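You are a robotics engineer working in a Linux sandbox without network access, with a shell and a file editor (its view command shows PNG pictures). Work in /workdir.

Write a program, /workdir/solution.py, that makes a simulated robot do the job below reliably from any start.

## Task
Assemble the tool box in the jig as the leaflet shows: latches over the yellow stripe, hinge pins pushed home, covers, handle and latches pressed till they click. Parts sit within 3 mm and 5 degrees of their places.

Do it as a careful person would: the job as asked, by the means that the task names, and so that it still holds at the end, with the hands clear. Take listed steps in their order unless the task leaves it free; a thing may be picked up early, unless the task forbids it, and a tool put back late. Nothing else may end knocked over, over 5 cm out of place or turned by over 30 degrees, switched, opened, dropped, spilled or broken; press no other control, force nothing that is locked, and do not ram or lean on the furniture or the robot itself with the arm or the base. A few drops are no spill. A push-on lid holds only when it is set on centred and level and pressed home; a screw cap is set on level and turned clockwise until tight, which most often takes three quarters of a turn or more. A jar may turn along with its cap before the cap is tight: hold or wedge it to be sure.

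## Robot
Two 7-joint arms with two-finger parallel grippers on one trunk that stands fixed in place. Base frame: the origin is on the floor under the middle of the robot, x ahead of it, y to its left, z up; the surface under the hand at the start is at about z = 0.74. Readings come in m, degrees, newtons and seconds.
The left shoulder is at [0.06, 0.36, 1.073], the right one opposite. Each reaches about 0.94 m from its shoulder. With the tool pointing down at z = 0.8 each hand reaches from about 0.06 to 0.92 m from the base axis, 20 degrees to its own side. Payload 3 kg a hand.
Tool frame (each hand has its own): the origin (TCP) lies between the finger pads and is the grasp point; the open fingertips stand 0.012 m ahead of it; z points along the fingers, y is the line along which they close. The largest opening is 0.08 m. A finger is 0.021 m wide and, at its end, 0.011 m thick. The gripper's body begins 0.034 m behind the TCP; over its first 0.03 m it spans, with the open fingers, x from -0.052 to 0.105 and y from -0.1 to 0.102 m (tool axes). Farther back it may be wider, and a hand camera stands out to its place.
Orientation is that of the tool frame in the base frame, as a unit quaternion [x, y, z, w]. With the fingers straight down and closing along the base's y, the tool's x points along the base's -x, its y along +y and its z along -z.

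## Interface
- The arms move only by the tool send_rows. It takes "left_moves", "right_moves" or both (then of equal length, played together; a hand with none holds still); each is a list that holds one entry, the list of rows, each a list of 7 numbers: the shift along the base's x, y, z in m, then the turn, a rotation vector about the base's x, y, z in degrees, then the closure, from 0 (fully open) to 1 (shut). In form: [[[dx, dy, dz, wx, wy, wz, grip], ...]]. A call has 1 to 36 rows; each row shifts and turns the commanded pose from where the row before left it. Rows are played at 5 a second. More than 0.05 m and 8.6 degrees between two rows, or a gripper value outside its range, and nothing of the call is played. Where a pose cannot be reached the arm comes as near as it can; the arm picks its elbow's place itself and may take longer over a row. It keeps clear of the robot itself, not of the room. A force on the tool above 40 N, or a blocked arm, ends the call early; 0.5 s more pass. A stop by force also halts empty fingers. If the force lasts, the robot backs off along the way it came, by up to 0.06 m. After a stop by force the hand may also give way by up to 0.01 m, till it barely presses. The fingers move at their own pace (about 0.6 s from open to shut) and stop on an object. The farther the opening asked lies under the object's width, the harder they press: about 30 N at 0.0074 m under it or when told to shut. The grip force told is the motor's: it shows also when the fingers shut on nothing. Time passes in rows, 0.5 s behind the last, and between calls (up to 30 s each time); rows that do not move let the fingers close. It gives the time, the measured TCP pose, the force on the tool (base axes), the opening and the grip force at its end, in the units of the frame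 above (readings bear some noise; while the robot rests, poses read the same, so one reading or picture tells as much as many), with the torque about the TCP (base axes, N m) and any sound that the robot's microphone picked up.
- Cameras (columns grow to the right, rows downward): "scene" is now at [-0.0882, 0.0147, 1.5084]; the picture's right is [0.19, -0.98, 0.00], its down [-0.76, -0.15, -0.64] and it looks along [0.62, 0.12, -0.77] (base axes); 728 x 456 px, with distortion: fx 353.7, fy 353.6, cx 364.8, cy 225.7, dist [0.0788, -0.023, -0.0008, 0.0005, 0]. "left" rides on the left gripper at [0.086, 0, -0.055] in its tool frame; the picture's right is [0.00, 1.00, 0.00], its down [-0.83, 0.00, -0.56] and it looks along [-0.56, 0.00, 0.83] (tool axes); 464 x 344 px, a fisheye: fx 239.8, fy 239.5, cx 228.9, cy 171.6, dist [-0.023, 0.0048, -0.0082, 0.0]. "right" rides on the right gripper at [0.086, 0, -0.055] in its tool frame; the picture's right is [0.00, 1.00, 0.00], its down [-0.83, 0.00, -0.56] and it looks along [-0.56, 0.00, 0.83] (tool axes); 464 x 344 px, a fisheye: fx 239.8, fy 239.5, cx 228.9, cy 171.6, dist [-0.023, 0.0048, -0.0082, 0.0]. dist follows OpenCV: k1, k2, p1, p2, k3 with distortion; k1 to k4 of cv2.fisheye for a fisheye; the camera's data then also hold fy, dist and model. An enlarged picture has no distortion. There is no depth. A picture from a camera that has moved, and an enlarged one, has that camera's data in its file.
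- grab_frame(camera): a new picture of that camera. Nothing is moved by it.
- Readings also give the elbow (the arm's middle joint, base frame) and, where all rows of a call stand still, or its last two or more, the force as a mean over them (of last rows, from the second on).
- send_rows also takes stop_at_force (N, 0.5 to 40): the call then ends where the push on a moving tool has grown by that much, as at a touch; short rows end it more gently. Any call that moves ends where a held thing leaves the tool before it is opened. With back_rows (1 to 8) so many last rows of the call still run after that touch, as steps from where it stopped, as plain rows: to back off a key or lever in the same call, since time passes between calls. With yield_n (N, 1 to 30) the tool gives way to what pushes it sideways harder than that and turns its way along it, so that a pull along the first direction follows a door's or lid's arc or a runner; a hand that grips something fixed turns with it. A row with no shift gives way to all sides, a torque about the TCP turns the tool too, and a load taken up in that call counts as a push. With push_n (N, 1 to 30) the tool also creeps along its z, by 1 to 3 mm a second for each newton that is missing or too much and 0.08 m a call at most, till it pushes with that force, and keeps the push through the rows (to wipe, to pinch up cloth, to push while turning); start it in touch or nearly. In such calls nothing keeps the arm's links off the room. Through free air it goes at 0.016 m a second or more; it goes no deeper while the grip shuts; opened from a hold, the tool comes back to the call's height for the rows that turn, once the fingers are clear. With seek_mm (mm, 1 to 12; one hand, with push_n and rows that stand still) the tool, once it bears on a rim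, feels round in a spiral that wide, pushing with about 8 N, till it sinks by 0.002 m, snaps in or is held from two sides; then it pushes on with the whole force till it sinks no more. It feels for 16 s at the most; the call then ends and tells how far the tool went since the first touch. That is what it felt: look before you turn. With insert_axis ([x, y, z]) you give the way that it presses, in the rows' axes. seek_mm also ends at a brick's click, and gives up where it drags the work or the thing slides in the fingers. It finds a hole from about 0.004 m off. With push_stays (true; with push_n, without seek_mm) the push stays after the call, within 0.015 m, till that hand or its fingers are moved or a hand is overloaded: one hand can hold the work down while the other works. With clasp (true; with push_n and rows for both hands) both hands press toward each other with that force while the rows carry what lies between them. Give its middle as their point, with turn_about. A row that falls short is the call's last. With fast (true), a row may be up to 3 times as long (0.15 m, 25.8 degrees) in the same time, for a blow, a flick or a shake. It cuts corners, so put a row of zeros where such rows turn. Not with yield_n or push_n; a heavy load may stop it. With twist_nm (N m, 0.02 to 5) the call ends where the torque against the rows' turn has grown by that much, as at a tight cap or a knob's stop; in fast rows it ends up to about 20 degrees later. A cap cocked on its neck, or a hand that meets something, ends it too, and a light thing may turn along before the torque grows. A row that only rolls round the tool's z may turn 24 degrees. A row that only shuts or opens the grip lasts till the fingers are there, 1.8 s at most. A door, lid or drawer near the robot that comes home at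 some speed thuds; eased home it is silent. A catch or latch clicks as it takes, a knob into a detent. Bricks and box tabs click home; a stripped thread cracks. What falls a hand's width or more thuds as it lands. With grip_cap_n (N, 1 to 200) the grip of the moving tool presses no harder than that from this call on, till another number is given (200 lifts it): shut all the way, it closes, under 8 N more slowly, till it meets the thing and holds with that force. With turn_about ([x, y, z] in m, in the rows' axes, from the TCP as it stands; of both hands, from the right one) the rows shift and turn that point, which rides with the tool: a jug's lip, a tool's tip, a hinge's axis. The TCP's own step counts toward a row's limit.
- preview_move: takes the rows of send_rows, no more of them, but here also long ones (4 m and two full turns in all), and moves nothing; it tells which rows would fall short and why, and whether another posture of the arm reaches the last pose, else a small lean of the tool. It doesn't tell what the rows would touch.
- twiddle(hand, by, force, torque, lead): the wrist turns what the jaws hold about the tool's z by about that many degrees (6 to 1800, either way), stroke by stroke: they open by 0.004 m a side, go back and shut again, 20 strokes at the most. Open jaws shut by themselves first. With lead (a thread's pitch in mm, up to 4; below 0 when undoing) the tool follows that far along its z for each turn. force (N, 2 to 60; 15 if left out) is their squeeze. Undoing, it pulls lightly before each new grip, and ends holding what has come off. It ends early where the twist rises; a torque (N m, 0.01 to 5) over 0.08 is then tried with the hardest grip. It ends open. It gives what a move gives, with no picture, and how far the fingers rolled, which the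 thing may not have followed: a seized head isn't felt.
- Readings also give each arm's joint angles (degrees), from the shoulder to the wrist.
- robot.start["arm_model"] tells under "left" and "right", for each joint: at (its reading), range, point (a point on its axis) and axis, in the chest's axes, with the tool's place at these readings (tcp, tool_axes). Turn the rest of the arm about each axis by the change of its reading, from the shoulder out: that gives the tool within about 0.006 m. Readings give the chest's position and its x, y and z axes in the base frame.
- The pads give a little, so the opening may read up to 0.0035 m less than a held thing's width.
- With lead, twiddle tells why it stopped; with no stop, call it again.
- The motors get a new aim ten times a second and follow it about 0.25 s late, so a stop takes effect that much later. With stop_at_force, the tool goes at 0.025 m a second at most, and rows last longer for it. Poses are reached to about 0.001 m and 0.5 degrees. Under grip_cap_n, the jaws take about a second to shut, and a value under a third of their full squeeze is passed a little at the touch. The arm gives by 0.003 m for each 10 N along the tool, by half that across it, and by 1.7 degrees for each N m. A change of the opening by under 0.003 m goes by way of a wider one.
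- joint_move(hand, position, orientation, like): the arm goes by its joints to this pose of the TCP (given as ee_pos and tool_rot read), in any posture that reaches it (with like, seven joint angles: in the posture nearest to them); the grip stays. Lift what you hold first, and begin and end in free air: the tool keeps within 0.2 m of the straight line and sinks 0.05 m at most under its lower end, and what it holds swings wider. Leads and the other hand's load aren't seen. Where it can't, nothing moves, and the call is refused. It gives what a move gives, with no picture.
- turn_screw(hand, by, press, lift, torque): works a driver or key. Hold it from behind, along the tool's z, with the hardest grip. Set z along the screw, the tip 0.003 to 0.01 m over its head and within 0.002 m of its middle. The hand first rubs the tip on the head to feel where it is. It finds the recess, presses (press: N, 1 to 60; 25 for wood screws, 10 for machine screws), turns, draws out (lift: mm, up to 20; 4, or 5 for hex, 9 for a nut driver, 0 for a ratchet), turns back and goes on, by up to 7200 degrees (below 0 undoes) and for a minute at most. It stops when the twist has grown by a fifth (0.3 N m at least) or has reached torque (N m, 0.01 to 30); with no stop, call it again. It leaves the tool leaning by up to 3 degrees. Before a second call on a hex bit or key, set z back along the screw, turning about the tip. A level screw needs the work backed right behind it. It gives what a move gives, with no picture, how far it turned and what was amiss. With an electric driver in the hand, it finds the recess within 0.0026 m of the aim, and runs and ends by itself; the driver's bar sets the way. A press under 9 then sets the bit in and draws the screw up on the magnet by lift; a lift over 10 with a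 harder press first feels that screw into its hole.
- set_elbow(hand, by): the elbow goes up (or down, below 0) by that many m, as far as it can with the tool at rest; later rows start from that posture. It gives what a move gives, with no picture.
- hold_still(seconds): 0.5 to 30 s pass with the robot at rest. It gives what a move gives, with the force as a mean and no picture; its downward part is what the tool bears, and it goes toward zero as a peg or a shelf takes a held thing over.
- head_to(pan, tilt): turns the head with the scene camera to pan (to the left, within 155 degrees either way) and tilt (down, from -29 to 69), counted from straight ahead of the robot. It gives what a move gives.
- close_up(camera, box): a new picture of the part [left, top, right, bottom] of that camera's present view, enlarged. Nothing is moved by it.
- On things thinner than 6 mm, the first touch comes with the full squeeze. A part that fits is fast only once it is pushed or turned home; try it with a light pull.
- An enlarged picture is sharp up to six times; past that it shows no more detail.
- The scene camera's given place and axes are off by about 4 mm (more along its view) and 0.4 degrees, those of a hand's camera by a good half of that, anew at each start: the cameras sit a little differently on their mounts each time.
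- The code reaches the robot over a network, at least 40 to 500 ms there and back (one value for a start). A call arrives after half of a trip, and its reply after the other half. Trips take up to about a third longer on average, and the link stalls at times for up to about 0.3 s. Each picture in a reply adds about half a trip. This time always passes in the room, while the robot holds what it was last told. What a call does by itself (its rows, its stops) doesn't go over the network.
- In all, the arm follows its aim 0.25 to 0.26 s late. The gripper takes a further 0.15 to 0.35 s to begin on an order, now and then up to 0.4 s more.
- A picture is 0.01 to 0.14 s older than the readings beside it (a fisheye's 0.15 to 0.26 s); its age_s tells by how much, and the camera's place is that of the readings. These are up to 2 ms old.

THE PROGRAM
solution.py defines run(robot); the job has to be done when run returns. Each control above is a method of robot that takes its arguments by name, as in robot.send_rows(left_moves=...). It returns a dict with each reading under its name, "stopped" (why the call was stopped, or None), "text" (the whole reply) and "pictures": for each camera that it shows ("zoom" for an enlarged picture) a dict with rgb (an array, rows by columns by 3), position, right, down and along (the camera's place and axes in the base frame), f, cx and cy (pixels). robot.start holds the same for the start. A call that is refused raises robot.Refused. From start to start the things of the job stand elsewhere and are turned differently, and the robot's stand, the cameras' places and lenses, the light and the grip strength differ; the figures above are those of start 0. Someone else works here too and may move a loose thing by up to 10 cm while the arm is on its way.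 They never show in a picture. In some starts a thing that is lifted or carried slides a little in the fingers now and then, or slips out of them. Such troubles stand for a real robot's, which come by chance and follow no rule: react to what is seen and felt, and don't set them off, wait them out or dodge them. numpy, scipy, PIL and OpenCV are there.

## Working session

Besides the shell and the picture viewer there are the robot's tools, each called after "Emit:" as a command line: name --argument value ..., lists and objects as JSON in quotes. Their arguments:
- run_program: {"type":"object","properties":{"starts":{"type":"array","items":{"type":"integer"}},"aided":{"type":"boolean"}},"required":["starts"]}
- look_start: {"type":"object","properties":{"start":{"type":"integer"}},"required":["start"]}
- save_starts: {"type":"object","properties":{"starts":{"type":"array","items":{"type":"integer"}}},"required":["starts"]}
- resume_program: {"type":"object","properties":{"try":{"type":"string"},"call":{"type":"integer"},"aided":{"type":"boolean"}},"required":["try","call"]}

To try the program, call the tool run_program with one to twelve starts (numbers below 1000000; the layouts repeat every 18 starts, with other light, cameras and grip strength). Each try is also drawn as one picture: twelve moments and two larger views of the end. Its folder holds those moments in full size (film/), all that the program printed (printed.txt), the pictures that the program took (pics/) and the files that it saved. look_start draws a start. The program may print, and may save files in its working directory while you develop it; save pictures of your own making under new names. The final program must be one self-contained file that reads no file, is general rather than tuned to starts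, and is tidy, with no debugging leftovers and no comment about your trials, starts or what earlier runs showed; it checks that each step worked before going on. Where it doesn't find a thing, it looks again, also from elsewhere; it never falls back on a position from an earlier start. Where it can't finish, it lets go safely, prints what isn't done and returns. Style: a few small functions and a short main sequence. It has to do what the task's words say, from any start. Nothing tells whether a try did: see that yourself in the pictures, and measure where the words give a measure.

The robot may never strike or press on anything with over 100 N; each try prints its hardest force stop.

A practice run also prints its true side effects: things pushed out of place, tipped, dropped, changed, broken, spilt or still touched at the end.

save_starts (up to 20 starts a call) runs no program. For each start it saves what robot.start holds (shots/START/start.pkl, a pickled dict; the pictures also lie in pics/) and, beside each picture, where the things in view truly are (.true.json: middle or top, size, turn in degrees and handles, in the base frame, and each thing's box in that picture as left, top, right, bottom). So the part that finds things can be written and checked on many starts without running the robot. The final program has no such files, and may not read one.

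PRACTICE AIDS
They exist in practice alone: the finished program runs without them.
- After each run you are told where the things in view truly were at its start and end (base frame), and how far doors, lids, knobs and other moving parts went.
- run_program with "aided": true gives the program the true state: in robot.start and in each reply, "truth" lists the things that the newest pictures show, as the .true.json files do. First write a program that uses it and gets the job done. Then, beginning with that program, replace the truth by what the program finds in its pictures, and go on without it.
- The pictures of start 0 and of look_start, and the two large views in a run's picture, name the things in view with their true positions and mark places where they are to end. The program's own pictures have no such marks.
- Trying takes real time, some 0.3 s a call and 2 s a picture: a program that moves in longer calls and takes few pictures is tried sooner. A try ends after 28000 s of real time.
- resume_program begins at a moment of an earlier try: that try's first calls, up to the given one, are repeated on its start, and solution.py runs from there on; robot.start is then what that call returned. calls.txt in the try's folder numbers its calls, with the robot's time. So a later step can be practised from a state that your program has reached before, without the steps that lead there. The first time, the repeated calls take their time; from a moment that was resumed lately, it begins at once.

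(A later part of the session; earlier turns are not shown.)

```bash
cd /workdir && cat src/a_geometry.py src/b_models.py src/c_fit.py
```

```text
"""Assembles the small tool box in its jig. Lengths are in mm and angles in degrees throughout.

Every part has a measured model. The head camera finds the parts by colour and outline; the hand
cameras then fit the models' edges, on the table, between the fingers and at their place in the box.
"""
from collections import namedtuple
from contextlib import suppress
from copy import copy
from functools import cached_property, lru_cache
from itertools import product

import cv2
import numpy as np
from scipy.optimize import least_squares
from scipy.spatial.transform import Rotation

# ---------------------------------------------------------------- poses (4 x 4 matrices)

X, Y, Z = np.eye(3)


def shift(x=0.0, y=0.0, z=0.0):
    pose = np.eye(4)
    pose[:3, 3] = x, y, z
    return pose


def turn(x=0.0, y=0.0, z=0.0):
    pose = np.eye(4)
    pose[:3, :3] = cv2.Rodrigues(np.radians([float(x), float(y), float(z)]))[0]
    return pose


def nudge(six):
    return shift(*six[:3]) @ turn(*six[3:])


def six_of(pose):
    return np.r_[pose[:3, 3], Rotation.from_matrix(pose[:3, :3]).as_rotvec(degrees=True)]


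def inv(pose):
    return np.linalg.inv(pose)


def place_of(pose, points):
    return np.asarray(points, float) @ pose[:3, :3].T + pose[:3, 3]


def unit(v):
    return v / (np.linalg.norm(v, axis=-1, keepdims=True) + 1e-12)


def apart(pose, other, point=(0, 0, 0)):
    """The distance between two poses at this point, and the angle between them."""
    return (np.linalg.norm(place_of(pose, point) - place_of(other, point)),
            np.linalg.norm(six_of(inv(pose) @ other)[3:]))


def yaw_of(pose):
    return np.degrees(np.arctan2(pose[1, 0], pose[0, 0]))


def wrap(angle):
    return (angle + 180) % 360 - 180


# ---------------------------------------------------------------- models


class Solid:
    """A convex outline in two axes, drawn out along the third from low to high."""

    def __init__(self, outline, axis, low, high, bevel=0.4, smooth=False, marked=True):
        outline = np.array(outline, float)
        order = np.argsort([k for k in range(3) if k != axis] + [axis])
        n = len(outline)
        self.corners = np.vstack([np.c_[outline, [end] * n] for end in sorted((low, high))])[:, order]
        along = np.roll(outline, -1, 0) - outline
        out = unit(np.c_[along[:, 1], -along[:, 0]])
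        out *= np.sign(np.sum(out * (outline - outline.mean(0)), 1))[:, None]
        self.normals = np.vstack([np.c_[out, [0] * n], [[0, 0, -1], [0, 0, 1]]])[:, order]
        self.offsets = (self.normals @ self.corners.T).max(1)
        layers = 2 if marked else 2 + int(abs(high - low) / 8)
        self.points = np.linspace(*np.split(self.corners, 2), layers).reshape(-1, 3)
        self.edges = []
        for i in range(n if marked else 0):
            j = (i + 1) % n
            self.edges += [(i, j, i, n, bevel, False), (n + i, n + j, i, n + 1, bevel, False),
                           (j, n + j, i, j, 0 if smooth else bevel, smooth)]


DIRECTIONS = unit(np.array([v for v in product(range(-2, 3), repeat=3) if max(map(abs, v)) == 2]))


class Ball:
    """A sphere, as points on it and the planes that touch it there."""

    def __init__(self, centre, radius):
        self.corners = self.points = centre + radius * DIRECTIONS
        self.normals, self.offsets, self.edges = DIRECTIONS, DIRECTIONS @ centre + radius, []


def block(xs, ys, zs, **look):
    return Solid([(xs[0], ys[0]), (xs[1], ys[0]), (xs[1], ys[1]), (xs[0], ys[1])], 2, *zs, **look)


def rod(axis, centre, radius, low, high, **look):
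    angles = np.arange(16) * np.pi / 8
    outline = np.array(centre) + radius * np.c_[np.cos(angles), np.sin(angles)]
    return Solid(outline, axis, low, high, smooth=True, **look)


def both(half):
    return -half, half


def tray(half_x, half_y, zs, wall, taper=0.0):
    """A floor and four walls that lean out by the taper. Only the walls' long edges are marked."""
    def profile(half, s):
        return [(s * (half - inset), z) for inset, z in
                ((taper, zs[0]), (taper + wall, zs[0]), (wall, zs[1]), (0, zs[1]))]
    solids = [block(both(half_x - taper - wall), both(half_y - taper - wall), (zs[0], zs[0] + wall), marked=False)]
    for s, (axis, length, half) in product((-1, 1), ((0, half_x, half_y), (1, half_y, half_x))):
        solids.append(Solid(profile(half, s), axis, *both(length - wall - taper), bevel=1))
        solids[-1].edges = solids[-1].edges[5::3]
    for s, t in product((-1, 1), repeat=2):
        x, y = half_x - wall - taper, half_y - wall - taper
        solids.append(Solid(np.array([(x - 1, y + wall), (x + wall, y - 1), (x, y - 1), (x - 1, y)]) * (s, t), 2, *zs,
                            marked=False))
    return solids


class Model:
    """Convex solids, with points along their edges for fitting and over their faces for clearance."""

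    def __init__(self, solids, colour=None, step=3.0, least=1):
        self.solids, self.colour = solids, colour
        self.corners = np.vstack([s.corners for s in solids])
        self.middle = (self.corners.min(0) + self.corners.max(0)) / 2
        self.radius = np.linalg.norm(self.corners - self.middle, axis=1).max()
        self.half = np.ptp(self.corners, axis=0) / 2
        self.normals = np.vstack([s.normals for s in solids])
        self.offsets = np.concatenate([s.offsets for s in solids])
        self.firsts = np.cumsum([0] + [len(s.offsets) for s in solids[:-1]])
        marks = []
        for s in solids:
            for a, b, f, g, bevel, smooth in s.edges:
                along = s.corners[b] - s.corners[a]
                count = max(least, int(np.linalg.norm(along) / step + 0.37))
                marks += [np.r_[s.corners[a] + along * (k + 0.5) / count, unit(along), s.normals[f], s.normals[g],
                                bevel, smooth] for k in range(count)]
        self.marks = np.array(marks).reshape(-1, 14)
        self.points = np.vstack([s.points for s in solids] + [self.marks[:, :3]])
        self.free = (self.gaps(self.marks[:, :3]) < 0.05).sum(1) < 2

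    def gaps(self, points):
        """How far each point lies outside each solid."""
        return np.maximum.reduceat(points @ self.normals.T - self.offsets, self.firsts, axis=1)

    def crossed(self, starts, ends):
        """Which of these straight lines pass through a solid."""
        above = starts @ self.normals.T - self.offsets
        rate = (ends - starts) @ self.normals.T
        at = -above / np.where(np.abs(rate) < 1e-9, 1e-9, rate)
        enter = np.maximum.reduceat(np.where(rate <= -1e-9, at, 0.0), self.firsts, axis=1)
        leave = np.minimum.reduceat(np.where(rate > -1e-9, at, 1.0), self.firsts, axis=1)
        return (np.maximum(enter, 0) < np.minimum(leave, 1)).any(1)

    def edge_points(self, eye, chosen):
        """Where the chosen marks on the bevelled edges appear from the eye, and their outward directions."""
        point, along, first, second = (self.marks[chosen, k:k + 3] for k in (0, 3, 6, 9))
        bevel, sight = self.marks[chosen, 12:13], unit(eye - point)
        out = unit(np.cross(along, sight))
        out *= np.where(np.sum(out * (first + second), 1) < 0, -1, 1)[:, None]
        facing = np.c_[np.sum(first * sight, 1), np.sum(second * sight, 1)] > 0
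        outline = facing[:, 0] ^ facing[:, 1]
        axis = point - bevel * (first + second) / (1 + np.sum(first * second, 1))[:, None]
        return axis + bevel * np.where(outline[:, None], out, unit(first + second)), out, facing.sum(1)

    def seen_from(self, eye):
        """The marks in sight, and for each whether it is a crease (0), an inner (1) or an outer outline (2)."""
        chosen = np.flatnonzero(self.free)
        _, out, faces = self.edge_points(eye, chosen)
        keep = (faces == 1) | ((faces == 2) & (self.marks[chosen, 13] == 0))
        chosen, out, faces = chosen[keep], out[keep], faces[keep]
        beside = self.marks[chosen, :3] + 0.3 * out * (faces == 1)[:, None]
        near = beside + 0.5 * unit(eye - beside)
        keep = ~self.crossed(near, eye)
        backed = self.crossed(near + 0.7 * out, near + 0.7 * out + 3 * (near - eye))
        return chosen[keep], np.where(faces == 2, 0, np.where(backed, 1, 2))[keep]


def clearance(model, pose, others, most=15.0):
    """The least gap between the model and the others, up to most."""
    for other, at in others:
        relative = inv(at) @ pose
        if np.linalg.norm(place_of(relative, model.middle) - other.middle) < model.radius + other.radius + most:
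            own, theirs = place_of(relative, model.points), place_of(inv(relative), other.points)
            for solid, points in ((other, own), (model, theirs)):
                near = (np.abs(points - solid.middle) < solid.half + most).all(1)
                most = solid.gaps(points[near]).min(initial=most)
    return most


# A part's frame: x to the box's right, y to its back (the hinge), z up, the origin under its middle.
SIDES = (-1, 1)
CORNERS = list(product(SIDES, SIDES))
TABLE_Z = 740.0


def jig_blocks():
    def profile(inner, s):
        return np.array([(inner, 0), (inner + 10, 0), (inner + 10, 18), (inner + 5, 18), (inner, 13)]) * (s, 1)
    return [solid for s, t in CORNERS for solid in (Solid(profile(130.8, s), 1, t * 36, t * 58),
                                                    Solid(profile(65.85, t), 0, s * 103, s * 125))]


def body_solids():
    solids = tray(130, 65, (0, 68), 2.5, 1) + [block(both(126), both(61), (0, 4), marked=False)]
    for s in SIDES:
        solids += [block((s * x, s * (x + 10)), (65.5, 82.6), (58.5, 89)) for x in (87, 115)]
        solids += [block((s * 57, s * 93), (-65, -74.5), (49, 53), bevel=0.8)]
        solids += [block((s * 43 + k * 1.8, s * 43 + k * 4.9), (t * 62.5, t * 57.3), (4, 45)) for k, t in CORNERS]
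    return solids


def lid_solids():
    solids = tray(130, 65, (4, 32), 2.5) + [block(both(127), both(62), (0, 7.5), marked=False)]
    for s in SIDES:
        solids += [block((s * 71, s * 73.6), both(62.5), (7, 32), bevel=0.8),
                   block((s * 99, s * 113.7), (65, 82.2), (7.5, 24.5)), rod(0, (-72.8, 22.3), 2.9, s * 54.5, s * 96)]
        solids += [block((s * x, s * (x + 3.7)), (-65, -77.5), (13.5, 26.7)) for x in (50.8, 96)]
    for s, t in CORNERS:
        solids += [rod(2, (s * 100.8, t * 36.3), 2.7, 7, 17, bevel=0),
                   block((s * 45.3 + t * 10.45, s * 45.3 + t * 13), both(14.2), (7, 19.5), bevel=0.8),
                   block((s * 34.85, s * 55.75), (t * 11.5, t * 14.2), (7, 19.5), bevel=0.8)]
    return solids


@lru_cache(maxsize=None)
def hand_model(opening):
    """The room that a hand takes up."""
    fingers = [block(both(half), (s * opening / 2, s * (opening / 2 + thick)), zs)
               for s in SIDES for half, thick, zs in ((10.5, 11, (-4, 12)), (11.7, 21, (-34, -4)))]
    camera = Solid([(98, -46), (114, -69), (90, -86), (28, -110), (28, -92), (74, -62)], 1, -18, 18)
    back = Solid([(-20, -40), (-52, -40), (-64, -54), (-64, -90), (-20, -90)], 1, -22, 22)
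    bulges = [Ball((0, s * 51, -76.3), 53) for s in SIDES]
    palm = block(both(32), both(103), (-125, -33))
    return Model([*fingers, *bulges, palm, camera, back, rod(2, (0, 0), 55, -290, -125)], step=5)


@lru_cache(maxsize=None)
def hand_as_seen(opening):
    """What a hand hides from the cameras."""
    finger = [[(0, 12), (11, 12), (12.5, -6), (0, -6)], [(6, -6), (12.5, -6), (26, -34), (26, -40), (6, -40)]]
    palm = Solid([(-24, -33), (24, -33), (32, -75), (32, -125), (-32, -125), (-32, -75)], 1, -103, 103)
    return Model([palm] + [Solid((np.array(piece) + (opening / 2, 0)) * (s, 1), 0, -10.5, 10.5)
                           for s in SIDES for piece in finger], step=50)


JIG = Model(jig_blocks(), "red")
PLATE = Model([block(both(154.3), both(87.5), (-12, 0))], step=6)
STRIPE = Model([block(both(100), (-87, -72), (-1, 0.2))], "yellow")
BODY = Model(body_solids(), "dark", 4)
LID = Model(lid_solids(), "lime")
DIVIDER = Model([block(both(1.5), both(61.3), (0, 56), bevel=0.2)], "orange", 6, 7)
CUPS = {colour: Model(tray(38.2, 30.2, (0, 50.4), 2, 3) + [
    Solid([(-25, 2), (25, 2), (28, 50.4), (11.5, 58.3), (-11.5, 58.3), (-28, 50.4)], 0, -1.25, 1.25)], colour)
    for colour in ("yellow", "red")}
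HOLDER = Model([block(both(11), both(46), (0, 14), bevel=0.1)], "blue")
COVER = Model([block(both(29.5), both(64.5), (5, 7.8), bevel=1), block(both(25), both(60), (0, 5)),
               block(both(5.8), both(25.5), (7.8, 21), bevel=1.2)], "green")
HANDLE = Model([block(both(53.7), both(10.6), (34.8, 49), bevel=2.2)]
               + [block((s * 35.6, s * 55), both(10.6), (0, 39.2), bevel=1.2) for s in SIDES]
               + [block((x - 1.2, x + 1.2), both(11.3), (36.7, 50.6), bevel=1) for x in range(-30, 31, 10)],
               "dark", 2.5)
# The pin's origin is under its head and its shaft runs along x; the latch's is the top of its front face.
PIN = Model([rod(0, (0, 0), 5.5, -12, 0, bevel=1), rod(0, (0, 0), 2.1, 0, 40, bevel=1)], "red", 2)
PIN_HEAD = Model(PIN.solids[:1], "red", 2)
LATCH = Model([block(both(20), ys, zs, bevel=0.6) for ys, zs in (
    ((0, 3.7), (-59.8, 0)), ((3.7, 13.6), (-21.5, -17)), ((10.2, 13.6), (-29.7, -21.5)))], "red", 2)
PIN_BLOCK = Model([block(both(35), both(16), (0, 37))], "dark")
HEADS_IN_BLOCK = Model([rod(1, (s * 22, 25.8), 5.5, -31, -19, bevel=1) for s in SIDES], "red", 2)
RACK = Model([block(both(31), both(30), (0, 4))]
             + [block((s * 22 + t * 1.8, s * 22 + t * 6), both(30), (4, 18)) for s, t in CORNERS], "dark")
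RAIL = Model([block(both(64.6), both(17), (0, 5), bevel=0.6), block(both(62.5), both(2.5), (5, 45), bevel=0.6)])
LEAFLET = Model([Solid([(0, 0), (148.5, 257), (152, 255), (4, 0)], 0, -210, 210)], "pale", 12)
FINISHED_BOX = Model([block(both(139), (-82, 83), (0, 100)), block(both(55), both(11), (100, 122))], step=6)


# ---------------------------------------------------------------- fitting models to pictures

HUES = {"red": (2, 10), "orange": (20, 9), "yellow": (48, 19), "lime": (79, 11), "green": (100, 11), "blue": (221, 20)}


def ramp(values, none, full):
    return np.clip((values - none) / (full - none), 0, 1)


class View:
    """An enlarged picture with its camera's pose; for a hand's camera also the tool's pose and the opening."""

    def __init__(self, picture, pose, tool=None, opening=None, zoom=1.0):
        self.pose, self.tool, self.opening = pose, tool, opening
        self.f, self.centre = zoom * picture["f"], np.array([picture["cx"], picture["cy"]])
        self.rgb = cv2.GaussianBlur(np.asarray(picture["rgb"], np.float32), (0, 0), 0.6)
        self.size = np.array(self.rgb.shape[1::-1])
        self.maps = {}

    def shrunk(self, by):
        small = copy(self)
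        small.size, small.f, small.centre, small.maps = self.size // by, self.f / by, (self.centre + 0.5) / by - 0.5, {}
        small.rgb = cv2.resize(self.rgb, small.size, interpolation=cv2.INTER_AREA)
        return small

    def pixels(self, points):
        local = place_of(inv(self.pose), points)
        return self.centre + self.f * local[..., :2] / np.maximum(local[..., 2:], 1.0)

    def ground(self, pixel, z):
        """The point at height z that is seen at this pixel."""
        ray = self.pose[:3, :3] @ np.r_[(np.asarray(pixel) - self.centre) / self.f, 1]
        return self.pose[:3, 3] + ray * (z - self.pose[2, 3]) / min(ray[2], -1e-3)

    def likeness(self, colour):
        """For each pixel, how much it looks like that colour, from 0 to 1."""
        if colour not in self.maps:
            hue, saturation, value = cv2.split(cv2.cvtColor(self.rgb / 255, cv2.COLOR_RGB2HSV))
            plain = ramp(saturation, 0.5, 0.35)
            table = np.percentile(value, 70)
            if colour == "dark":
                like = plain * ramp(value, 0.7 * table, 0.5 * table)
            elif colour == "pale":
                like = plain * ramp(value, 0.75 * table + 0.25, 0.5 * table + 0.5)
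            else:
                middle, spread = HUES[colour]
                like = ramp(np.abs(wrap(hue - middle)), 1.5 * spread, 0.5 * spread)
                like *= ramp(saturation, 0.2, 0.45) * ramp(value, 0.08, 0.18)
            self.maps[colour] = like.astype(np.float32)
        return self.maps[colour]


def hand_in(view):
    """The fingers that hide a part of a hand camera's view."""
    return [] if view.tool is None else [(hand_as_seen(round(view.opening)), view.tool)]


def sample(image, pixels):
    pixels = pixels.astype(np.float32)
    return cv2.remap(image, pixels[..., 0], pixels[..., 1], cv2.INTER_LINEAR, borderMode=cv2.BORDER_REPLICATE)


class Edges:
    """A model's edges as they should appear in a view, and the picture's contrast across each of them."""

    def __init__(self, view, model, pose, others, reach):
        eye = place_of(inv(pose), view.pose[:3, 3])
        chosen, kind = model.seen_from(eye)
        local, out, _ = model.edge_points(eye, chosen)
        points = place_of(pose, local)
        pixels = view.pixels(points)
        along = view.pixels(place_of(pose, local + model.marks[chosen, 3:6])) - pixels
        outward = view.pixels(place_of(pose, local + out)) - pixels
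        keep = ((pixels > 3) & (pixels < view.size - 4)).all(1)
        keep &= np.linalg.norm(along, axis=1) > 0.25 * np.linalg.norm(outward, axis=1)
        for other, at in others:
            back = inv(at) @ pose
            sight, aside = unit(eye - model.middle), place_of(inv(back), other.middle) - model.middle
            for side in (-1, 1) if np.linalg.norm(np.cross(sight, aside)) < model.radius + other.radius else ():
                near = place_of(back, local + side * out + 2.5 * unit(eye - local))
                keep &= ~other.crossed(near, place_of(back, eye))
        self.view, self.chosen, self.kind = view, chosen[keep], kind[keep]
        self.points, self.pixels, along = points[keep], pixels[keep], unit(along[keep])
        self.normals = np.c_[along[:, 1], -along[:, 0]]
        self.normals *= np.sign(np.sum(self.normals * outward[keep], 1))[:, None]
        self.weights = np.array([0.15, 0.3, 1.0])[self.kind]
        self.scale = view.f / np.linalg.norm(eye - model.middle)
        self.half = int(np.clip(reach * self.scale, 5, 90))
        self.contrast = self.read_contrast(model.colour, along) if keep.any() else np.zeros((0, 2 * self.half + 1))

    def read_contrast(self, colour, along):
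        steps = np.arange(-self.half - 3, self.half + 4)[None, :, None]
        lines = self.pixels[:, None] + steps * self.normals[:, None]
        rgb = np.mean([sample(self.view.rgb, lines + k * along[:, None]) for k in (-1.5, 0, 1.5)], 0)
        jump = np.linalg.norm(rgb[:, 4:-2] - rgb[:, 2:-4], axis=2) / np.sqrt(rgb[:, 3:-3].mean(2) / 128 + 0.1)
        contrast = jump / (jump + 30)
        if colour:
            like = sample(self.view.likeness(colour), lines)
            drop = np.clip(2 * (like[:, :-6] - like[:, 6:]), -0.5, 1)
            contrast *= np.where(self.kind[:, None] == 2, 0.45 + 0.55 * drop, 1)
        return contrast

    def slopes(self, frame):
        """How many pixels each edge moves for a unit nudge of the model in this frame."""
        moves = [frame @ nudge(0.1 * axis) @ inv(frame) for axis in np.eye(6)]
        return np.stack([self.moved(place_of(move, self.points)) / 0.1 for move in moves], 1)

    def moved(self, points):
        return np.sum((self.view.pixels(points) - self.pixels) * self.normals, 1)

    def peaks(self, blur):
        """For each edge the offset of the contrast peak nearest to it, and that peak's height."""
        c, offsets = self.contrast, np.arange(1 - self.half, self.half)
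        tops = np.where((c[:, 1:-1] >= c[:, :-2]) & (c[:, 1:-1] > c[:, 2:]), c[:, 1:-1], 0)
        best = np.argmax(tops ** 2 * np.exp(-0.5 * (offsets / blur) ** 2), 1)
        left, top, right = (c[np.arange(len(c)), best + k] for k in range(3))
        fine = np.clip(0.5 * (left - right) / np.minimum(left - 2 * top + right, -1e-6), -0.5, 0.5)
        return offsets[best] + fine, tops[np.arange(len(c)), best]

    def trust(self, blur):
        """The peaks' offsets, and their weights for a least-squares step."""
        offsets, heights = self.peaks(blur)
        return offsets, self.weights * np.clip(heights / 0.3, 0, 1) ** 2 / (1 + (2 * offsets / blur) ** 2) ** 2

    def matched(self):
        offsets, heights = self.peaks(2.0)
        return (np.abs(offsets) < max(1.3, 0.5 * self.scale)) & (heights > 0.14)


def best_nudge(edge_sets, frame, spread):
    """Searches the nudges within the spread for the one that lays the edges on most contrast."""
    rng = np.random.default_rng(0)
    slopes = [e.slopes(frame) for e in edge_sets]
    tries = rng.normal(size=(2500, 6)) * spread
    for narrow in (0.3, 0.15, 0.07, 0.03):
        score = -0.002 * np.sum((tries / spread) ** 2, 1)
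        for e, slope in zip(edge_sets, slopes):
            blur = max(0.8, 0.5 * narrow * np.median(np.linalg.norm(slope * spread, axis=1)))
            soft = cv2.dilate(e.contrast, np.ones((1, 2 * int(blur) + 1), np.uint8))
            soft = cv2.GaussianBlur(soft, (0, 1), blur)
            columns = np.clip(np.rint(slope @ tries.T).astype(int) + e.half, 0, 2 * e.half)
            score += e.weights @ np.take_along_axis(soft, columns, 1) / e.weights.sum()
        best = tries[np.argsort(-score)[:20]]
        tries = np.vstack([best, np.repeat(best, 40, 0) + rng.normal(size=(800, 6)) * spread * narrow])
    return best[0]


def shown(edge_sets, outer):
    """The share of the outer or the inner edges that the pictures show; less if those of one direction are missing."""
    matched, whole, found = [np.zeros(4)], 1e-6 * np.eye(3), 1e-6 * np.eye(3)
    for e in edge_sets:
        chosen = (e.kind == 2) == outer
        normals = e.normals[chosen] @ e.view.pose[:3, :2].T
        matched.append(e.matched()[chosen])
        whole, found = whole + normals.T @ normals, found + normals.T @ (normals * matched[-1][:, None])
    weakest = np.linalg.eigvals(np.linalg.solve(whole, found)).real.min() if outer else 1
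    return min(np.concatenate(matched).mean(), weakest + 0.2)


# A thing counts as seen when a fit shows this share of its outline.
SEEN = 0.4
Fit = namedtuple("Fit", "pose outline inner count")


def fit(model, pose, views, spread, others=(), frame=None):
    """Fits a model that lies within about the spread (along and about the frame's axes) of this pose.

    Gives the pose, the shares of the outline and of the inner edges that the pictures show there, and their number."""
    spread = np.maximum(spread, 1e-3)
    frame = pose @ shift(*model.middle) if frame is None else frame
    total, reach = np.zeros(6), 2.5 * (spread[:3].max() + np.radians(spread[3:].max()) * model.radius)

    def edges_at(reach):
        at = frame @ nudge(total) @ inv(frame) @ pose
        found = [Edges(v, model, at, [*others, *hand_in(v)], reach) for v in views]
        return at, [e for e in found if len(e.kind) >= 6]

    for narrow in (1.0, 0.35):
        at, edge_sets = edges_at(reach * narrow)
        if edge_sets and reach * narrow > 1.5:
            total += best_nudge(edge_sets, frame @ shift(*total[:3]), spread * narrow)
    for blur in (3.0, 2.0, 1.5, 1.5):
        at, edge_sets = edges_at(2.0)
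        normal, pull = np.diag(spread ** -2.0), -total / spread ** 2
        for e in edge_sets:
            slope, (offsets, weights) = e.slopes(frame @ shift(*total[:3])), e.trust(blur * max(1, e.scale / 4))
            weights = weights / max(1, (e.scale / 3) ** 2)
            normal, pull = normal + slope.T @ (slope * weights[:, None]), pull + slope.T @ (offsets * weights)
        total += np.linalg.solve(normal, pull)
    at, edge_sets = edges_at(2.0)
    return Fit(at, shown(edge_sets, True), shown(edge_sets, False), sum(e.matched().sum() for e in edge_sets))


def better(found, other, margin):
    """The other fit if it is better by this margin, else the first."""
    return other if other.outline + other.inner > found.outline + found.inner + margin else found
```

```bash
cd /workdir && cat src/d_motion.py src/e_find.py
```

```text
# ---------------------------------------------------------------- arms

DOWN = turn(y=180)
# Each joint's axis and the link that follows it, from the shoulder out.
LINKS = ((Z, shift()), (Y, shift()), (Z, shift(82.5, 0, 316)), (Y, shift(-82.5, 0, 384)), (Z, shift()), (Y, shift(-88)),
         (Z, shift(z=207)))
UPPER_ARM, FOREARM, UPPER_ARM_SKEW, FOREARM_SKEW, WRIST_OFFSET, WRIST_TO_TCP = 326.6, 392.8, 14.63, 12.13, 88.0, 207.0


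def tool_pose(position, spin=0.0, lean=(0.0, 0.0)):
    """The tool points down with its camera toward the robot, is spun about z and then leant about x and y."""
    return shift(*position) @ turn(*lean) @ turn(z=spin) @ DOWN


def dot(a, b):
    return np.sum(a * b, -1, keepdims=True)


def angle_about(axis, start, end):
    return np.degrees(np.arctan2(dot(np.cross(start, end), axis), dot(start, end)))


def corner_angle(side, other, opposite):
    return np.degrees(np.arccos(np.clip((side ** 2 + other ** 2 - opposite ** 2) / (2 * side * other), -1, 1)))


def straight(start, goal, step):
    """Poses along the straight line to the goal, no more than a step and seven degrees apart."""
    move, swivel = goal[:3, 3] - start[:3, 3], six_of(goal @ inv(start))[3:]
    count = int(max(np.linalg.norm(move) / step, np.linalg.norm(swivel) / 7)) + 1
    return [shift(*start[:3, 3] + k * move) @ turn(*k * swivel) @ shift(*-start[:3, 3]) @ start
            for k in np.arange(1, count + 1) / count]


def camera_pose(picture):
    pose = shift(*1000 * np.asarray(picture["position"]))
    pose[:3, :3] = Rotation.from_matrix(np.c_[picture["right"], picture["down"], picture["along"]]).as_matrix()
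    return pose


def box_round(lens, camera, points, least):
    """The box of a camera's picture that holds these points."""
    local = place_of(inv(camera), points)
    spread = np.linalg.norm(local[:, :2], axis=1, keepdims=True) + 1e-9
    angle = np.minimum(np.arctan2(spread, local[:, 2:]), 1.2)
    fisheye = lens.get("model") == "fisheye"
    pixels = (lens["cx"], lens["cy"]) + lens["f"] * local[:, :2] / spread * (angle if fisheye else np.tan(angle))
    size = np.array(np.shape(lens["rgb"])[1::-1])
    if fisheye:
        pixels = np.clip(pixels, size * (0.16, 0), size * (0.84, 0.88))
    low, high = np.clip(pixels.min(0), 0, size), np.clip(pixels.max(0), 0, size)
    half = np.maximum((high - low) / 2 + 4, least / 2)
    middle = np.clip((low + high) / 2, np.minimum(half, size / 2), size - np.minimum(half, size / 2))
    return [int(v) for v in np.r_[np.maximum(middle - half, 0), np.minimum(middle + half, size)]]


class Trouble(Exception):
    """Something is not as it should be; the step is taken up again after a new look."""


class Arm:
    """One arm with its hand and camera.

    aim: the commanded pose; load: the part held; gripped: the grip it was taken with; hold: its pose in the tool;
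    misses: the poses at which something has gone wrong."""

    def __init__(self, robot, name):
        self.robot, self.name, self.reply = robot, name, robot.start
        self.shoulder = 1000 * (np.array(robot.start["chest position"]) + robot.start["arm_model"][name]["point"][0])
        self.side = np.sign(self.shoulder[1])
        self.mirror = np.array([-self.side, 1] * 4)[:7]
        self.lens = robot.start["pictures"][name]
        self.mount = inv(self.tool) @ camera_pose(self.lens)
        self.aim, self.asked, self.zoom = self.tool, self.opening, 1.0
        self.load, self.gripped, self.hold, self.clicked, self.misses = None, None, None, False, []
        self.home = tool_pose((380, self.side * 540, 1130), self.side * 20)

    @property
    def tool(self):
        pose = shift(*1000 * np.array(self.reply[self.name + "_ee_pos"]))
        pose[:3, :3] = Rotation.from_quat(self.reply[self.name + "_tool_rot"]).as_matrix()
        return pose

    @property
    def opening(self):
        return 1000 * self.reply[self.name + "_width"]

    @property
    def force(self):
        return np.array(self.reply[self.name + "_force"])

    def forward(self, joints):
        pose = shift(*self.shoulder)
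        for angle, (axis, link) in zip(joints * self.mirror, LINKS):
            pose = pose @ turn(*angle * axis) @ link
        return pose

    def posture(self, tools):
        """The joint angles that reach these poses with the elbow right over the arm, and the wrist's place."""
        along = tools[..., :3, 2]
        pivot = tools[..., :3, 3] - WRIST_TO_TCP * along - self.shoulder
        forearm = ahead = unit(pivot * (1, 1, 0))
        for _ in range(10):
            hinge = unit(np.cross(forearm, along) + 1e-4 * np.cross(Z, ahead))
            hinge = np.where((dot(forearm, along) > 0.9) & (dot(hinge, np.cross(Z, ahead)) < 0), -hinge, hinge)
            wrist = pivot - WRIST_OFFSET * np.cross(along, hinge)
            stretch, ahead = np.sqrt(dot(wrist, wrist)), unit(wrist * (1, 1, 0))
            slope = np.degrees(np.arccos(wrist[..., 2:] / stretch))
            upper = slope - corner_angle(UPPER_ARM, stretch, FOREARM) - UPPER_ARM_SKEW
            lower = slope + corner_angle(FOREARM, stretch, UPPER_ARM) + FOREARM_SKEW
            forearm = unit(forearm / 2 + ahead * np.sin(np.radians(lower)) + Z * np.cos(np.radians(lower)))
        joints = np.concatenate([angle_about(Z, X, ahead), upper, 0 * upper, lower - upper,
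                                 angle_about(forearm, np.cross(Z, ahead), hinge), angle_about(hinge, forearm, along),
                                 angle_about(along, hinge, tools[..., :3, 1])], -1) * self.mirror
        joints[..., 6] = wrap(joints[..., 6] + 45) - 45
        return joints, wrist

    def strain(self, tools):
        """A cost that grows near a miss and toward the arm's limits, and is endless beyond them."""
        joints, wrist = self.posture(tools)
        stretch, reach = np.linalg.norm(wrist, axis=-1), np.linalg.norm(wrist[..., :2], axis=-1)
        twist, bend, roll = np.abs(joints[..., 4]), joints[..., 5], np.abs(joints[..., 6] + 45)
        from_trunk = np.linalg.norm((wrist + self.shoulder)[..., :2], axis=-1)
        excess = np.array([(stretch - 630) / 25, (340 - reach) / 30, (40 - bend).clip(max=28) / 12,
                           (twist - 50) / 20, (roll - 110) / 20, (300 - from_trunk) / 30])
        within = (stretch < 705) & (reach > 255) & (bend > -15) & (twist < np.clip(2.4 * bend, 20, 110)) & (roll < 150)
        shunned = sum(8 * np.exp(8 * (np.sum(tools[..., :3, :3] * miss[:3, :3], (-1, -2)) - 3))
                      * (np.linalg.norm(tools[..., :3, 3] - miss[:3, 3], axis=-1) < 80) for miss in self.misses)
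        return np.where(within, np.sum(excess.clip(0) ** 2, 0) + shunned, np.inf)

    def arc(self, start, goal):
        """The poses that the tool passes when all joints turn evenly from the one pose to the other."""
        first, last = self.posture(np.array([start, goal]))[0]
        return [self.forward(joints) for joints in np.linspace(first, last, int(np.abs(last - first).max() / 6) + 3)]

    def arrived(self, reply, poses):
        """Takes in the reply to a move through these poses; false if it was stopped or fell short."""
        self.reply, self.aim = reply, poses[-1]
        self.clicked |= "heard: snap" in reply["text"]
        short = reply["stopped"] or max(apart(self.aim, self.tool)) > 12 or "out of reach" in reply["text"]
        if short:
            way, nearest = unit((poses[-1] - poses[0])[:3, 3]), min(poses, key=lambda pose: sum(apart(pose, self.tool)))
            along = shift(*way * (way @ (self.tool - nearest)[:3, 3])) @ nearest
            self.aim = along if max(apart(along, self.tool)) < 2 else self.tool
        if self.load and (self.opening < 0.8 or "left the tool" in (reply["stopped"] or "")):
            part, self.load = self.load, None
            part.pose, part.lost = self.tool @ self.hold, True
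            raise Trouble("the %s has slipped out of the fingers" % part.kind.name)
        return not short

    def play(self, poses, **options):
        """Sends the rows that lead through these poses."""
        poses, closure = np.array([self.aim, *poses]), float(np.clip(1 - self.asked / 80, 0, 1))
        steps = np.diff(np.round(poses[:, :3, 3], 1), axis=0) / 1000
        rows = [[*map(float, step), *map(float, six_of(after @ inv(before))[3:]), closure]
                for step, before, after in zip(steps, poses, poses[1:])]
        return self.arrived(self.robot.send_rows(**{self.name + "_moves": [rows]}, **options), poses)

    def go(self, *goals, step=45.0, rest=0, **options):
        """Goes straight through the goals, then rests for so many rows; false if it was stopped."""
        poses = [self.aim]
        for goal in goals:
            poses += straight(poses[-1], goal, step)
        poses = poses[1:] + rest * poses[-1:]
        return all(self.play(poses[first:first + 36], **options) for first in range(0, len(poses), 36))

    def swing(self, goal):
        """Goes to the goal by the joints, which also brings the elbow back over the arm."""
        try:
            reply = self.robot.joint_move(hand=self.name, position=list(goal[:3, 3] / 1000),
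                                          orientation=list(Rotation.from_matrix(goal[:3, :3]).as_quat()),
                                          like=list(self.posture(goal)[0]))
        except self.robot.Refused:
            return self.go(*self.arc(self.aim, goal)[1:-1], goal)
        return self.arrived(reply, [self.aim, goal])

    def settle(self, goal, within=1.0):
        """Goes slowly to the goal, and takes out what friction and the load leave between it and the tool."""
        for _ in range(4):
            self.go(goal, step=5)
            error = six_of(inv(self.aim) @ self.tool)
            self.aim = self.aim @ nudge(0.35 * error)
            if np.abs(error).max() < within:
                break

    def grip(self, opening):
        self.asked = opening
        self.play([self.aim])

    def look(self, points):
        """An enlarged picture of these points, taken at rest."""
        camera = self.tool @ self.mount
        picture = self.robot.close_up(camera=self.name, box=box_round(self.lens, camera, points, 80))
        return View(picture["pictures"]["zoom"], camera, self.tool, self.opening, self.zoom)


# ---------------------------------------------------------------- finding things


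def silhouette(view, placed, corner=(0, 0), size=None):
    """The pixels that these models, each at its pose, cover in a window of the view."""
    mask = np.zeros((view.size if size is None else size)[::-1], np.uint8)
    for model, pose in placed:
        for solid in model.solids:
            pixels = np.clip(view.pixels(place_of(pose, solid.corners)) - corner, -4000, 4000)
            cv2.fillConvexPoly(mask, cv2.convexHull(np.rint(4 * pixels).astype(np.int32)), 1, shift=2)
    return mask


def grown(mask, by):
    return cv2.dilate(mask, cv2.getStructuringElement(cv2.MORPH_ELLIPSE, (2 * by + 1, 2 * by + 1)))


def upright_frame(model, pose):
    """A frame along the base's axes in the middle of the model."""
    return shift(*place_of(pose, model.middle))


class Evidence:
    """Where a view shows a model's colour that no known thing explains."""

    def __init__(self, view, model, known):
        self.view, self.model = view, model
        like = view.likeness(model.colour)
        own = grown(silhouette(view, [(m, p) for m, p in known if m.colour == model.colour]), 2)
        hidden = silhouette(view, [(m, p) for m, p in known + hand_in(view) if m not in (PLATE, STRIPE)])
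        self.free = like * (1 - own)
        self.inside = np.where(hidden | own, self.free, 2 * like - 1)

    def density(self, distance):
        """How much of the colour lies together round each pixel, and within how many pixels."""
        radius = max(2, int(0.6 * np.median(self.model.half) * self.view.f / distance))
        return cv2.blur(cv2.blur(self.free, (radius + 1,) * 2), (radius + 1,) * 2), radius

    def spots(self, count, height, allowed):
        """Points at that height where most of the colour lies together."""
        distance = np.linalg.norm(self.view.ground(self.view.size / 2, height) - self.view.pose[:3, 3])
        (dense, radius), spots = self.density(distance), []
        while len(spots) < count and dense.max() > 0.1:
            at = cv2.minMaxLoc(dense)[3]
            cv2.circle(dense, at, 3 * radius, 0, -1)
            spots += [spot for spot in [self.view.ground(at, height)] if allowed(spot)]
        return spots

    def slide(self, pose, reach):
        """Slides the silhouette over the picture by up to reach; gives the best score and the pose for it."""
        view = self.view
        pixels, middle = view.pixels(place_of(pose, self.model.corners)), place_of(pose, self.model.middle)
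        reach = int(reach * view.f / np.linalg.norm(middle - view.pose[:3, 3]))
        corner = np.floor(pixels.min(0)).astype(int) - 5
        size = np.minimum(np.ceil(pixels.max(0)).astype(int) + 6 - corner, view.size)
        mask = silhouette(view, [(self.model, pose)], corner, size)
        move = np.float32([[1, 0, reach - corner[0]], [0, 1, reach - corner[1]]])
        scores = sum(cv2.matchTemplate(cv2.warpAffine(image, move, size + 2 * reach), np.float32(shape), cv2.TM_CCORR)
                     for image, shape in ((self.inside, mask), (-self.free, grown(mask, 4) - grown(mask, 1))))
        _, best, _, at = cv2.minMaxLoc(scores)
        there = view.ground(view.pixels(middle) + at - reach, middle[2])
        return best / max(mask.sum(), 1), shift(*there - middle) @ pose

    def guesses(self, rests, count, allowed):
        """Scores and poses, the best first, for the model resting in one of these ways."""
        found = []
        for spot in self.spots(count, place_of(rests[0], self.model.middle)[2], allowed):
            for rest in rests:
                middle = place_of(rest, self.model.middle)
                there = self.view.ground(self.view.pixels(spot), middle[2])
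                found.append(self.slide(shift(*there - middle) @ rest, 0.6 * self.model.radius))
        return sorted((g for g in found if allowed(place_of(g[1], self.model.middle))), key=lambda g: -g[0])


def resting(model, rotations, span=360, height=TABLE_Z):
    """The model on the table in each of these ways, at every tenth degree of that span."""
    poses = [shift(z=height - place_of(rotation, model.corners)[:, 2].min()) @ rotation for rotation in rotations]
    return [turn(z=yaw) @ pose for pose in poses for yaw in range(0, span, 10)]


def find_jig(view):
    """The jig's rough pose: a long, narrow yellow patch with the red blocks beside it."""
    blocks, found = Evidence(view, JIG, []), [(0.0, None)]
    for contour in cv2.findContours(np.uint8(view.likeness("yellow") > 0.4), cv2.RETR_LIST, cv2.CHAIN_APPROX_NONE)[0]:
        points = np.float32([view.ground(pixel, TABLE_Z + 12)[:2] for pixel in contour[:, 0]])
        middle, (length, width), angle = cv2.minAreaRect(points)
        if 50 < max(length, width) < 230 and min(length, width) < 30:
            for yaw, off in product((0, 180), (-4, 0, 4)):
                pose = shift(*middle, TABLE_Z + 12) @ turn(z=angle + 90 * (width > length) + yaw + off)
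                found.append(blocks.slide(pose @ shift(y=-STRIPE.middle[1]), 80))
    return max(found, key=lambda guess: guess[0])[1]


def sharpest(views, model, pose):
    """The view that shows the model there largest, of those that show it whole."""
    def worth(view):
        pixels = view.pixels(place_of(pose, model.points))
        return np.mean(((pixels > 0) & (pixels < view.size)).all(1)) ** 4 * view.f
    return max(views, key=worth)


def refit(model, pose, views, known, spread=3.0):
    """Fits a model that rests near this pose. Its size in the picture may be off; its height is kept."""
    view = sharpest(views, model, pose)
    found = fit(model, pose, [view], (spread, spread, 3, 0.2, 0.2, 4), known, upright_frame(model, pose))
    middle = place_of(found.pose, model.middle)
    level = view.ground(view.pixels(middle), place_of(pose, model.middle)[2])
    return found._replace(pose=shift(*level - middle) @ found.pose)


def find(model, rests, views, known, allowed, least=0.6):
    """The best pose for the model in the first view, checked by its edges; None if it isn't there."""
    guesses, tried, best = Evidence(views[0], model, known).guesses(rests, 8, allowed), [], (least, None)
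    for score, pose in guesses:
        new = all(far > 20 or angle > 35 for far, angle in (apart(pose, other, model.middle) for other in tried))
        if new and len(tried) < 6 and score > max(0, guesses[0][0] - 0.3):
            tried.append(pose)
            found = refit(model, pose, views, known, max(3.0, model.radius / 25))
            best = max(best, (found.outline + found.inner + 0.3 * score, found.pose), key=lambda pair: pair[0])
    return best[1]


def scan(model, pose, view, known, moves):
    """For a thing with no colour of its own: the pose, of those so moved, that lays its edges on most contrast."""
    edges, seen = Edges(view, model, pose, [], 2), 1 - grown(silhouette(view, known), 2)
    pixels = view.pixels(edges.points + moves[:, None])
    jump = np.linalg.norm(sample(view.rgb, pixels + edges.normals) - sample(view.rgb, pixels - edges.normals), axis=2)
    scores = np.where(sample(seen, pixels), jump / (jump + 20), 0.25) @ np.sqrt(edges.weights)
    return shift(*moves[np.argmax(scores)]) @ pose


def gatherings(model, views, known, around, reach):
    """Points in space near this one where two or more views show the model's colour, the likeliest first."""
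    steps = np.arange(-reach, reach, 5)
    grid = np.array(list(product(around[0] + steps, around[1] + steps, TABLE_Z + np.arange(3, 140, 6))))
    levels = []
    for view in views:
        dense, _ = Evidence(view, model, known).density(np.linalg.norm(around - view.pose[:3, 3]))
        columns, rows = np.int32(np.clip(view.pixels(grid) + 1.5, 0, view.size + 1)).T
        levels.append(np.pad(dense, 1)[rows, columns])
    levels = np.sort(levels, 0)
    level, found = levels[-2] + 0.5 * levels[0], []
    while len(found) < 2 and level.max() > 0.25:
        near = np.linalg.norm(grid - grid[np.argmax(level)], axis=1) < model.radius + 25
        found.append(grid[near & (level > 0.75 * level.max())].mean(0))
        level[near] = 0
    return found


def attitudes(twins, fine):
    """Turns that lay a part on each of its six sides; if fine, also those between. Twins count once."""
    ups = []
    for up in DIRECTIONS if fine else DIRECTIONS[np.abs(DIRECTIONS).max(1) > 0.99]:
        if all(up @ twin[:3, :3] @ other < 0.98 for twin in twins for other in ups):
            ups.append(up)
    tilts = [Rotation.align_vectors([Z, unit(Y + X)], [up, unit(Y + X)], [1, 1e-6])[0] for up in ups]
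    return [turn(z=yaw) @ turn(*tilt.as_rotvec(degrees=True)) for tilt in tilts for yaw in range(0, 360, 20)]


def overlay(evidence, pose, reach, lying=False):
    """Slides the silhouette in every view; gives the mean score, and the pose on which the views agree best.

    A lying part keeps its height; no part sinks into the table."""
    model, scores, moves = evidence[0].model, [], []
    normal, pull = np.diag([1e-3, 1e-3, 1e3 if lying else 1e-3]), np.zeros(3)
    for each in evidence:
        score, slid = each.slide(pose, reach)
        sight = unit(place_of(slid, model.middle) - each.view.pose[:3, 3])
        across = np.eye(3) - np.outer(sight, sight)
        scores.append(score)
        moves.append((across, (slid - pose)[:3, 3]))
        normal, pull = normal + max(score, 0.05) * across, pull + max(score, 0.05) * across @ moves[-1][1]
    move = np.linalg.solve(normal, pull)
    move[2] = max(move[2], TABLE_Z - 3 - place_of(pose, model.corners)[:, 2].min())
    discord = np.mean([np.linalg.norm(across @ (own - move)) for across, own in moves]) / model.radius
    return np.mean(scores) - discord, shift(*move) @ pose


def distinct(kind, scored, count):
    """The best few poses, of which no two are much alike."""
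    kept = []
    for _, pose in sorted(scored, key=lambda pair: -pair[0]):
        turns = np.array([pose @ twin for twin in kind.twins])[:, :3, :3]
        if len(kept) < count and all(np.sum(turns * other[:3, :3], (1, 2)).max() < 2.9 for other in kept):
            kept.append(pose)
    return kept


def likely_poses(kind, views, known, point, lying, fine):
    """Poses round this point in which the part's silhouette covers its colour in all views."""
    def jiggled(pose, spread):
        return pose @ shift(*paint.middle) @ turn(*rng.normal(size=3) * spread) @ shift(*-paint.middle)

    evidence, paint = [Evidence(view.shrunk(4), kind.paint, known) for view in views], kind.paint
    rng = np.random.default_rng(0)
    poses = [shift(*point) @ attitude @ shift(*-paint.middle) for attitude in attitudes(kind.twins, fine)]
    poses = [laid(kind.model, pose) if lying else pose for pose in poses]
    scored = [overlay(evidence, pose, 0.6 * paint.radius + 5, lying) for pose in poses]
    poses = distinct(kind, scored, (5 if lying else 20 if fine else 10) * (1 if paint is kind.model or fine else 2))
    for spread in (9, 4) * fine:
        poses = [best_of(overlay(evidence, jiggled(pose, spread * (k > 0)), 0.25 * paint.radius) for k in range(20))
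                 for pose in poses]
    if lying:
        poses = [best_of(overlay(evidence, swivelled(paint, pose, yaw), 0.25 * paint.radius, True)
                         for yaw in range(-9, 10, 3)) for pose in poses]
    return poses


def laid(model, pose):
    """The pose raised or lowered till the model touches the table."""
    return shift(z=TABLE_Z - place_of(pose, model.corners)[:, 2].min()) @ pose


def swivelled(model, pose, yaw):
    middle = place_of(pose, model.middle)
    return shift(*middle) @ turn(z=yaw) @ shift(*-middle) @ pose


def best_of(scored):
    return max(scored, key=lambda pair: pair[0])[1]


def levelled(model, pose):
    """The pose laid exactly flat on the table if it nearly is."""
    middle, up = place_of(pose, model.middle), np.round(pose[2, :3])
    flat = laid(model, shift(*middle) @ turn(*np.degrees(np.cross(pose[:3, :3] @ up, Z))) @ shift(*-middle) @ pose)
    return flat if np.abs(place_of(flat, model.corners) - place_of(pose, model.corners)).max() < 1.8 else pose


def judged(model, pose, views, known, spreads):
    """Fits the model freely near this pose; gives a score and the pose. A pose that explains more edges scores more."""
    for far, angle in spreads:
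        found = fit(model, pose, views, (far,) * 3 + (angle,) * 3, known)
        pose = found.pose
    explained = (found.count + 1) / (0.3 * len(model.marks) * len(views))
    return found.outline + 0.6 * found.inner + 0.4 * np.log(explained), levelled(model, pose)


def unsupported(model, pose, known):
    """By how much the model would float there, or reach into something."""
    return abs(min(clearance(model, pose, known), place_of(pose, model.corners)[:, 2].min() - TABLE_Z))


def examine(kind, views, known, point, expected):
    """The pose of a part that lies anyhow near this point, perhaps as expected; None if it isn't there."""
    def weigh(guesses, spreads):
        for guess in guesses:
            score, pose = judged(model, guess, views, known, spreads)
            scored.append((score - 0.05 * max(0, unsupported(model, pose, known) - 2), pose))

    model, scored = kind.model, [(0.55, None)]
    near = [pose for pose in expected if np.linalg.norm(place_of(pose, model.middle) - point) < model.radius + 20]
    weigh(near, [(2.5, 3)])
    for lying, fine in ((True, False), (False, False), (False, True)):
        if max(score for score, _ in scored) < 1.05 or lying:
            weigh(likely_poses(kind, views, known, point, lying, fine), [(3, 7), (1.5, 3)])
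            best = best_of(scored)
            weigh([] if best is None else [best @ flip for flip in four_ways(model)], [(3, 3), (1.5, 2)])
    return best_of(scored)
```

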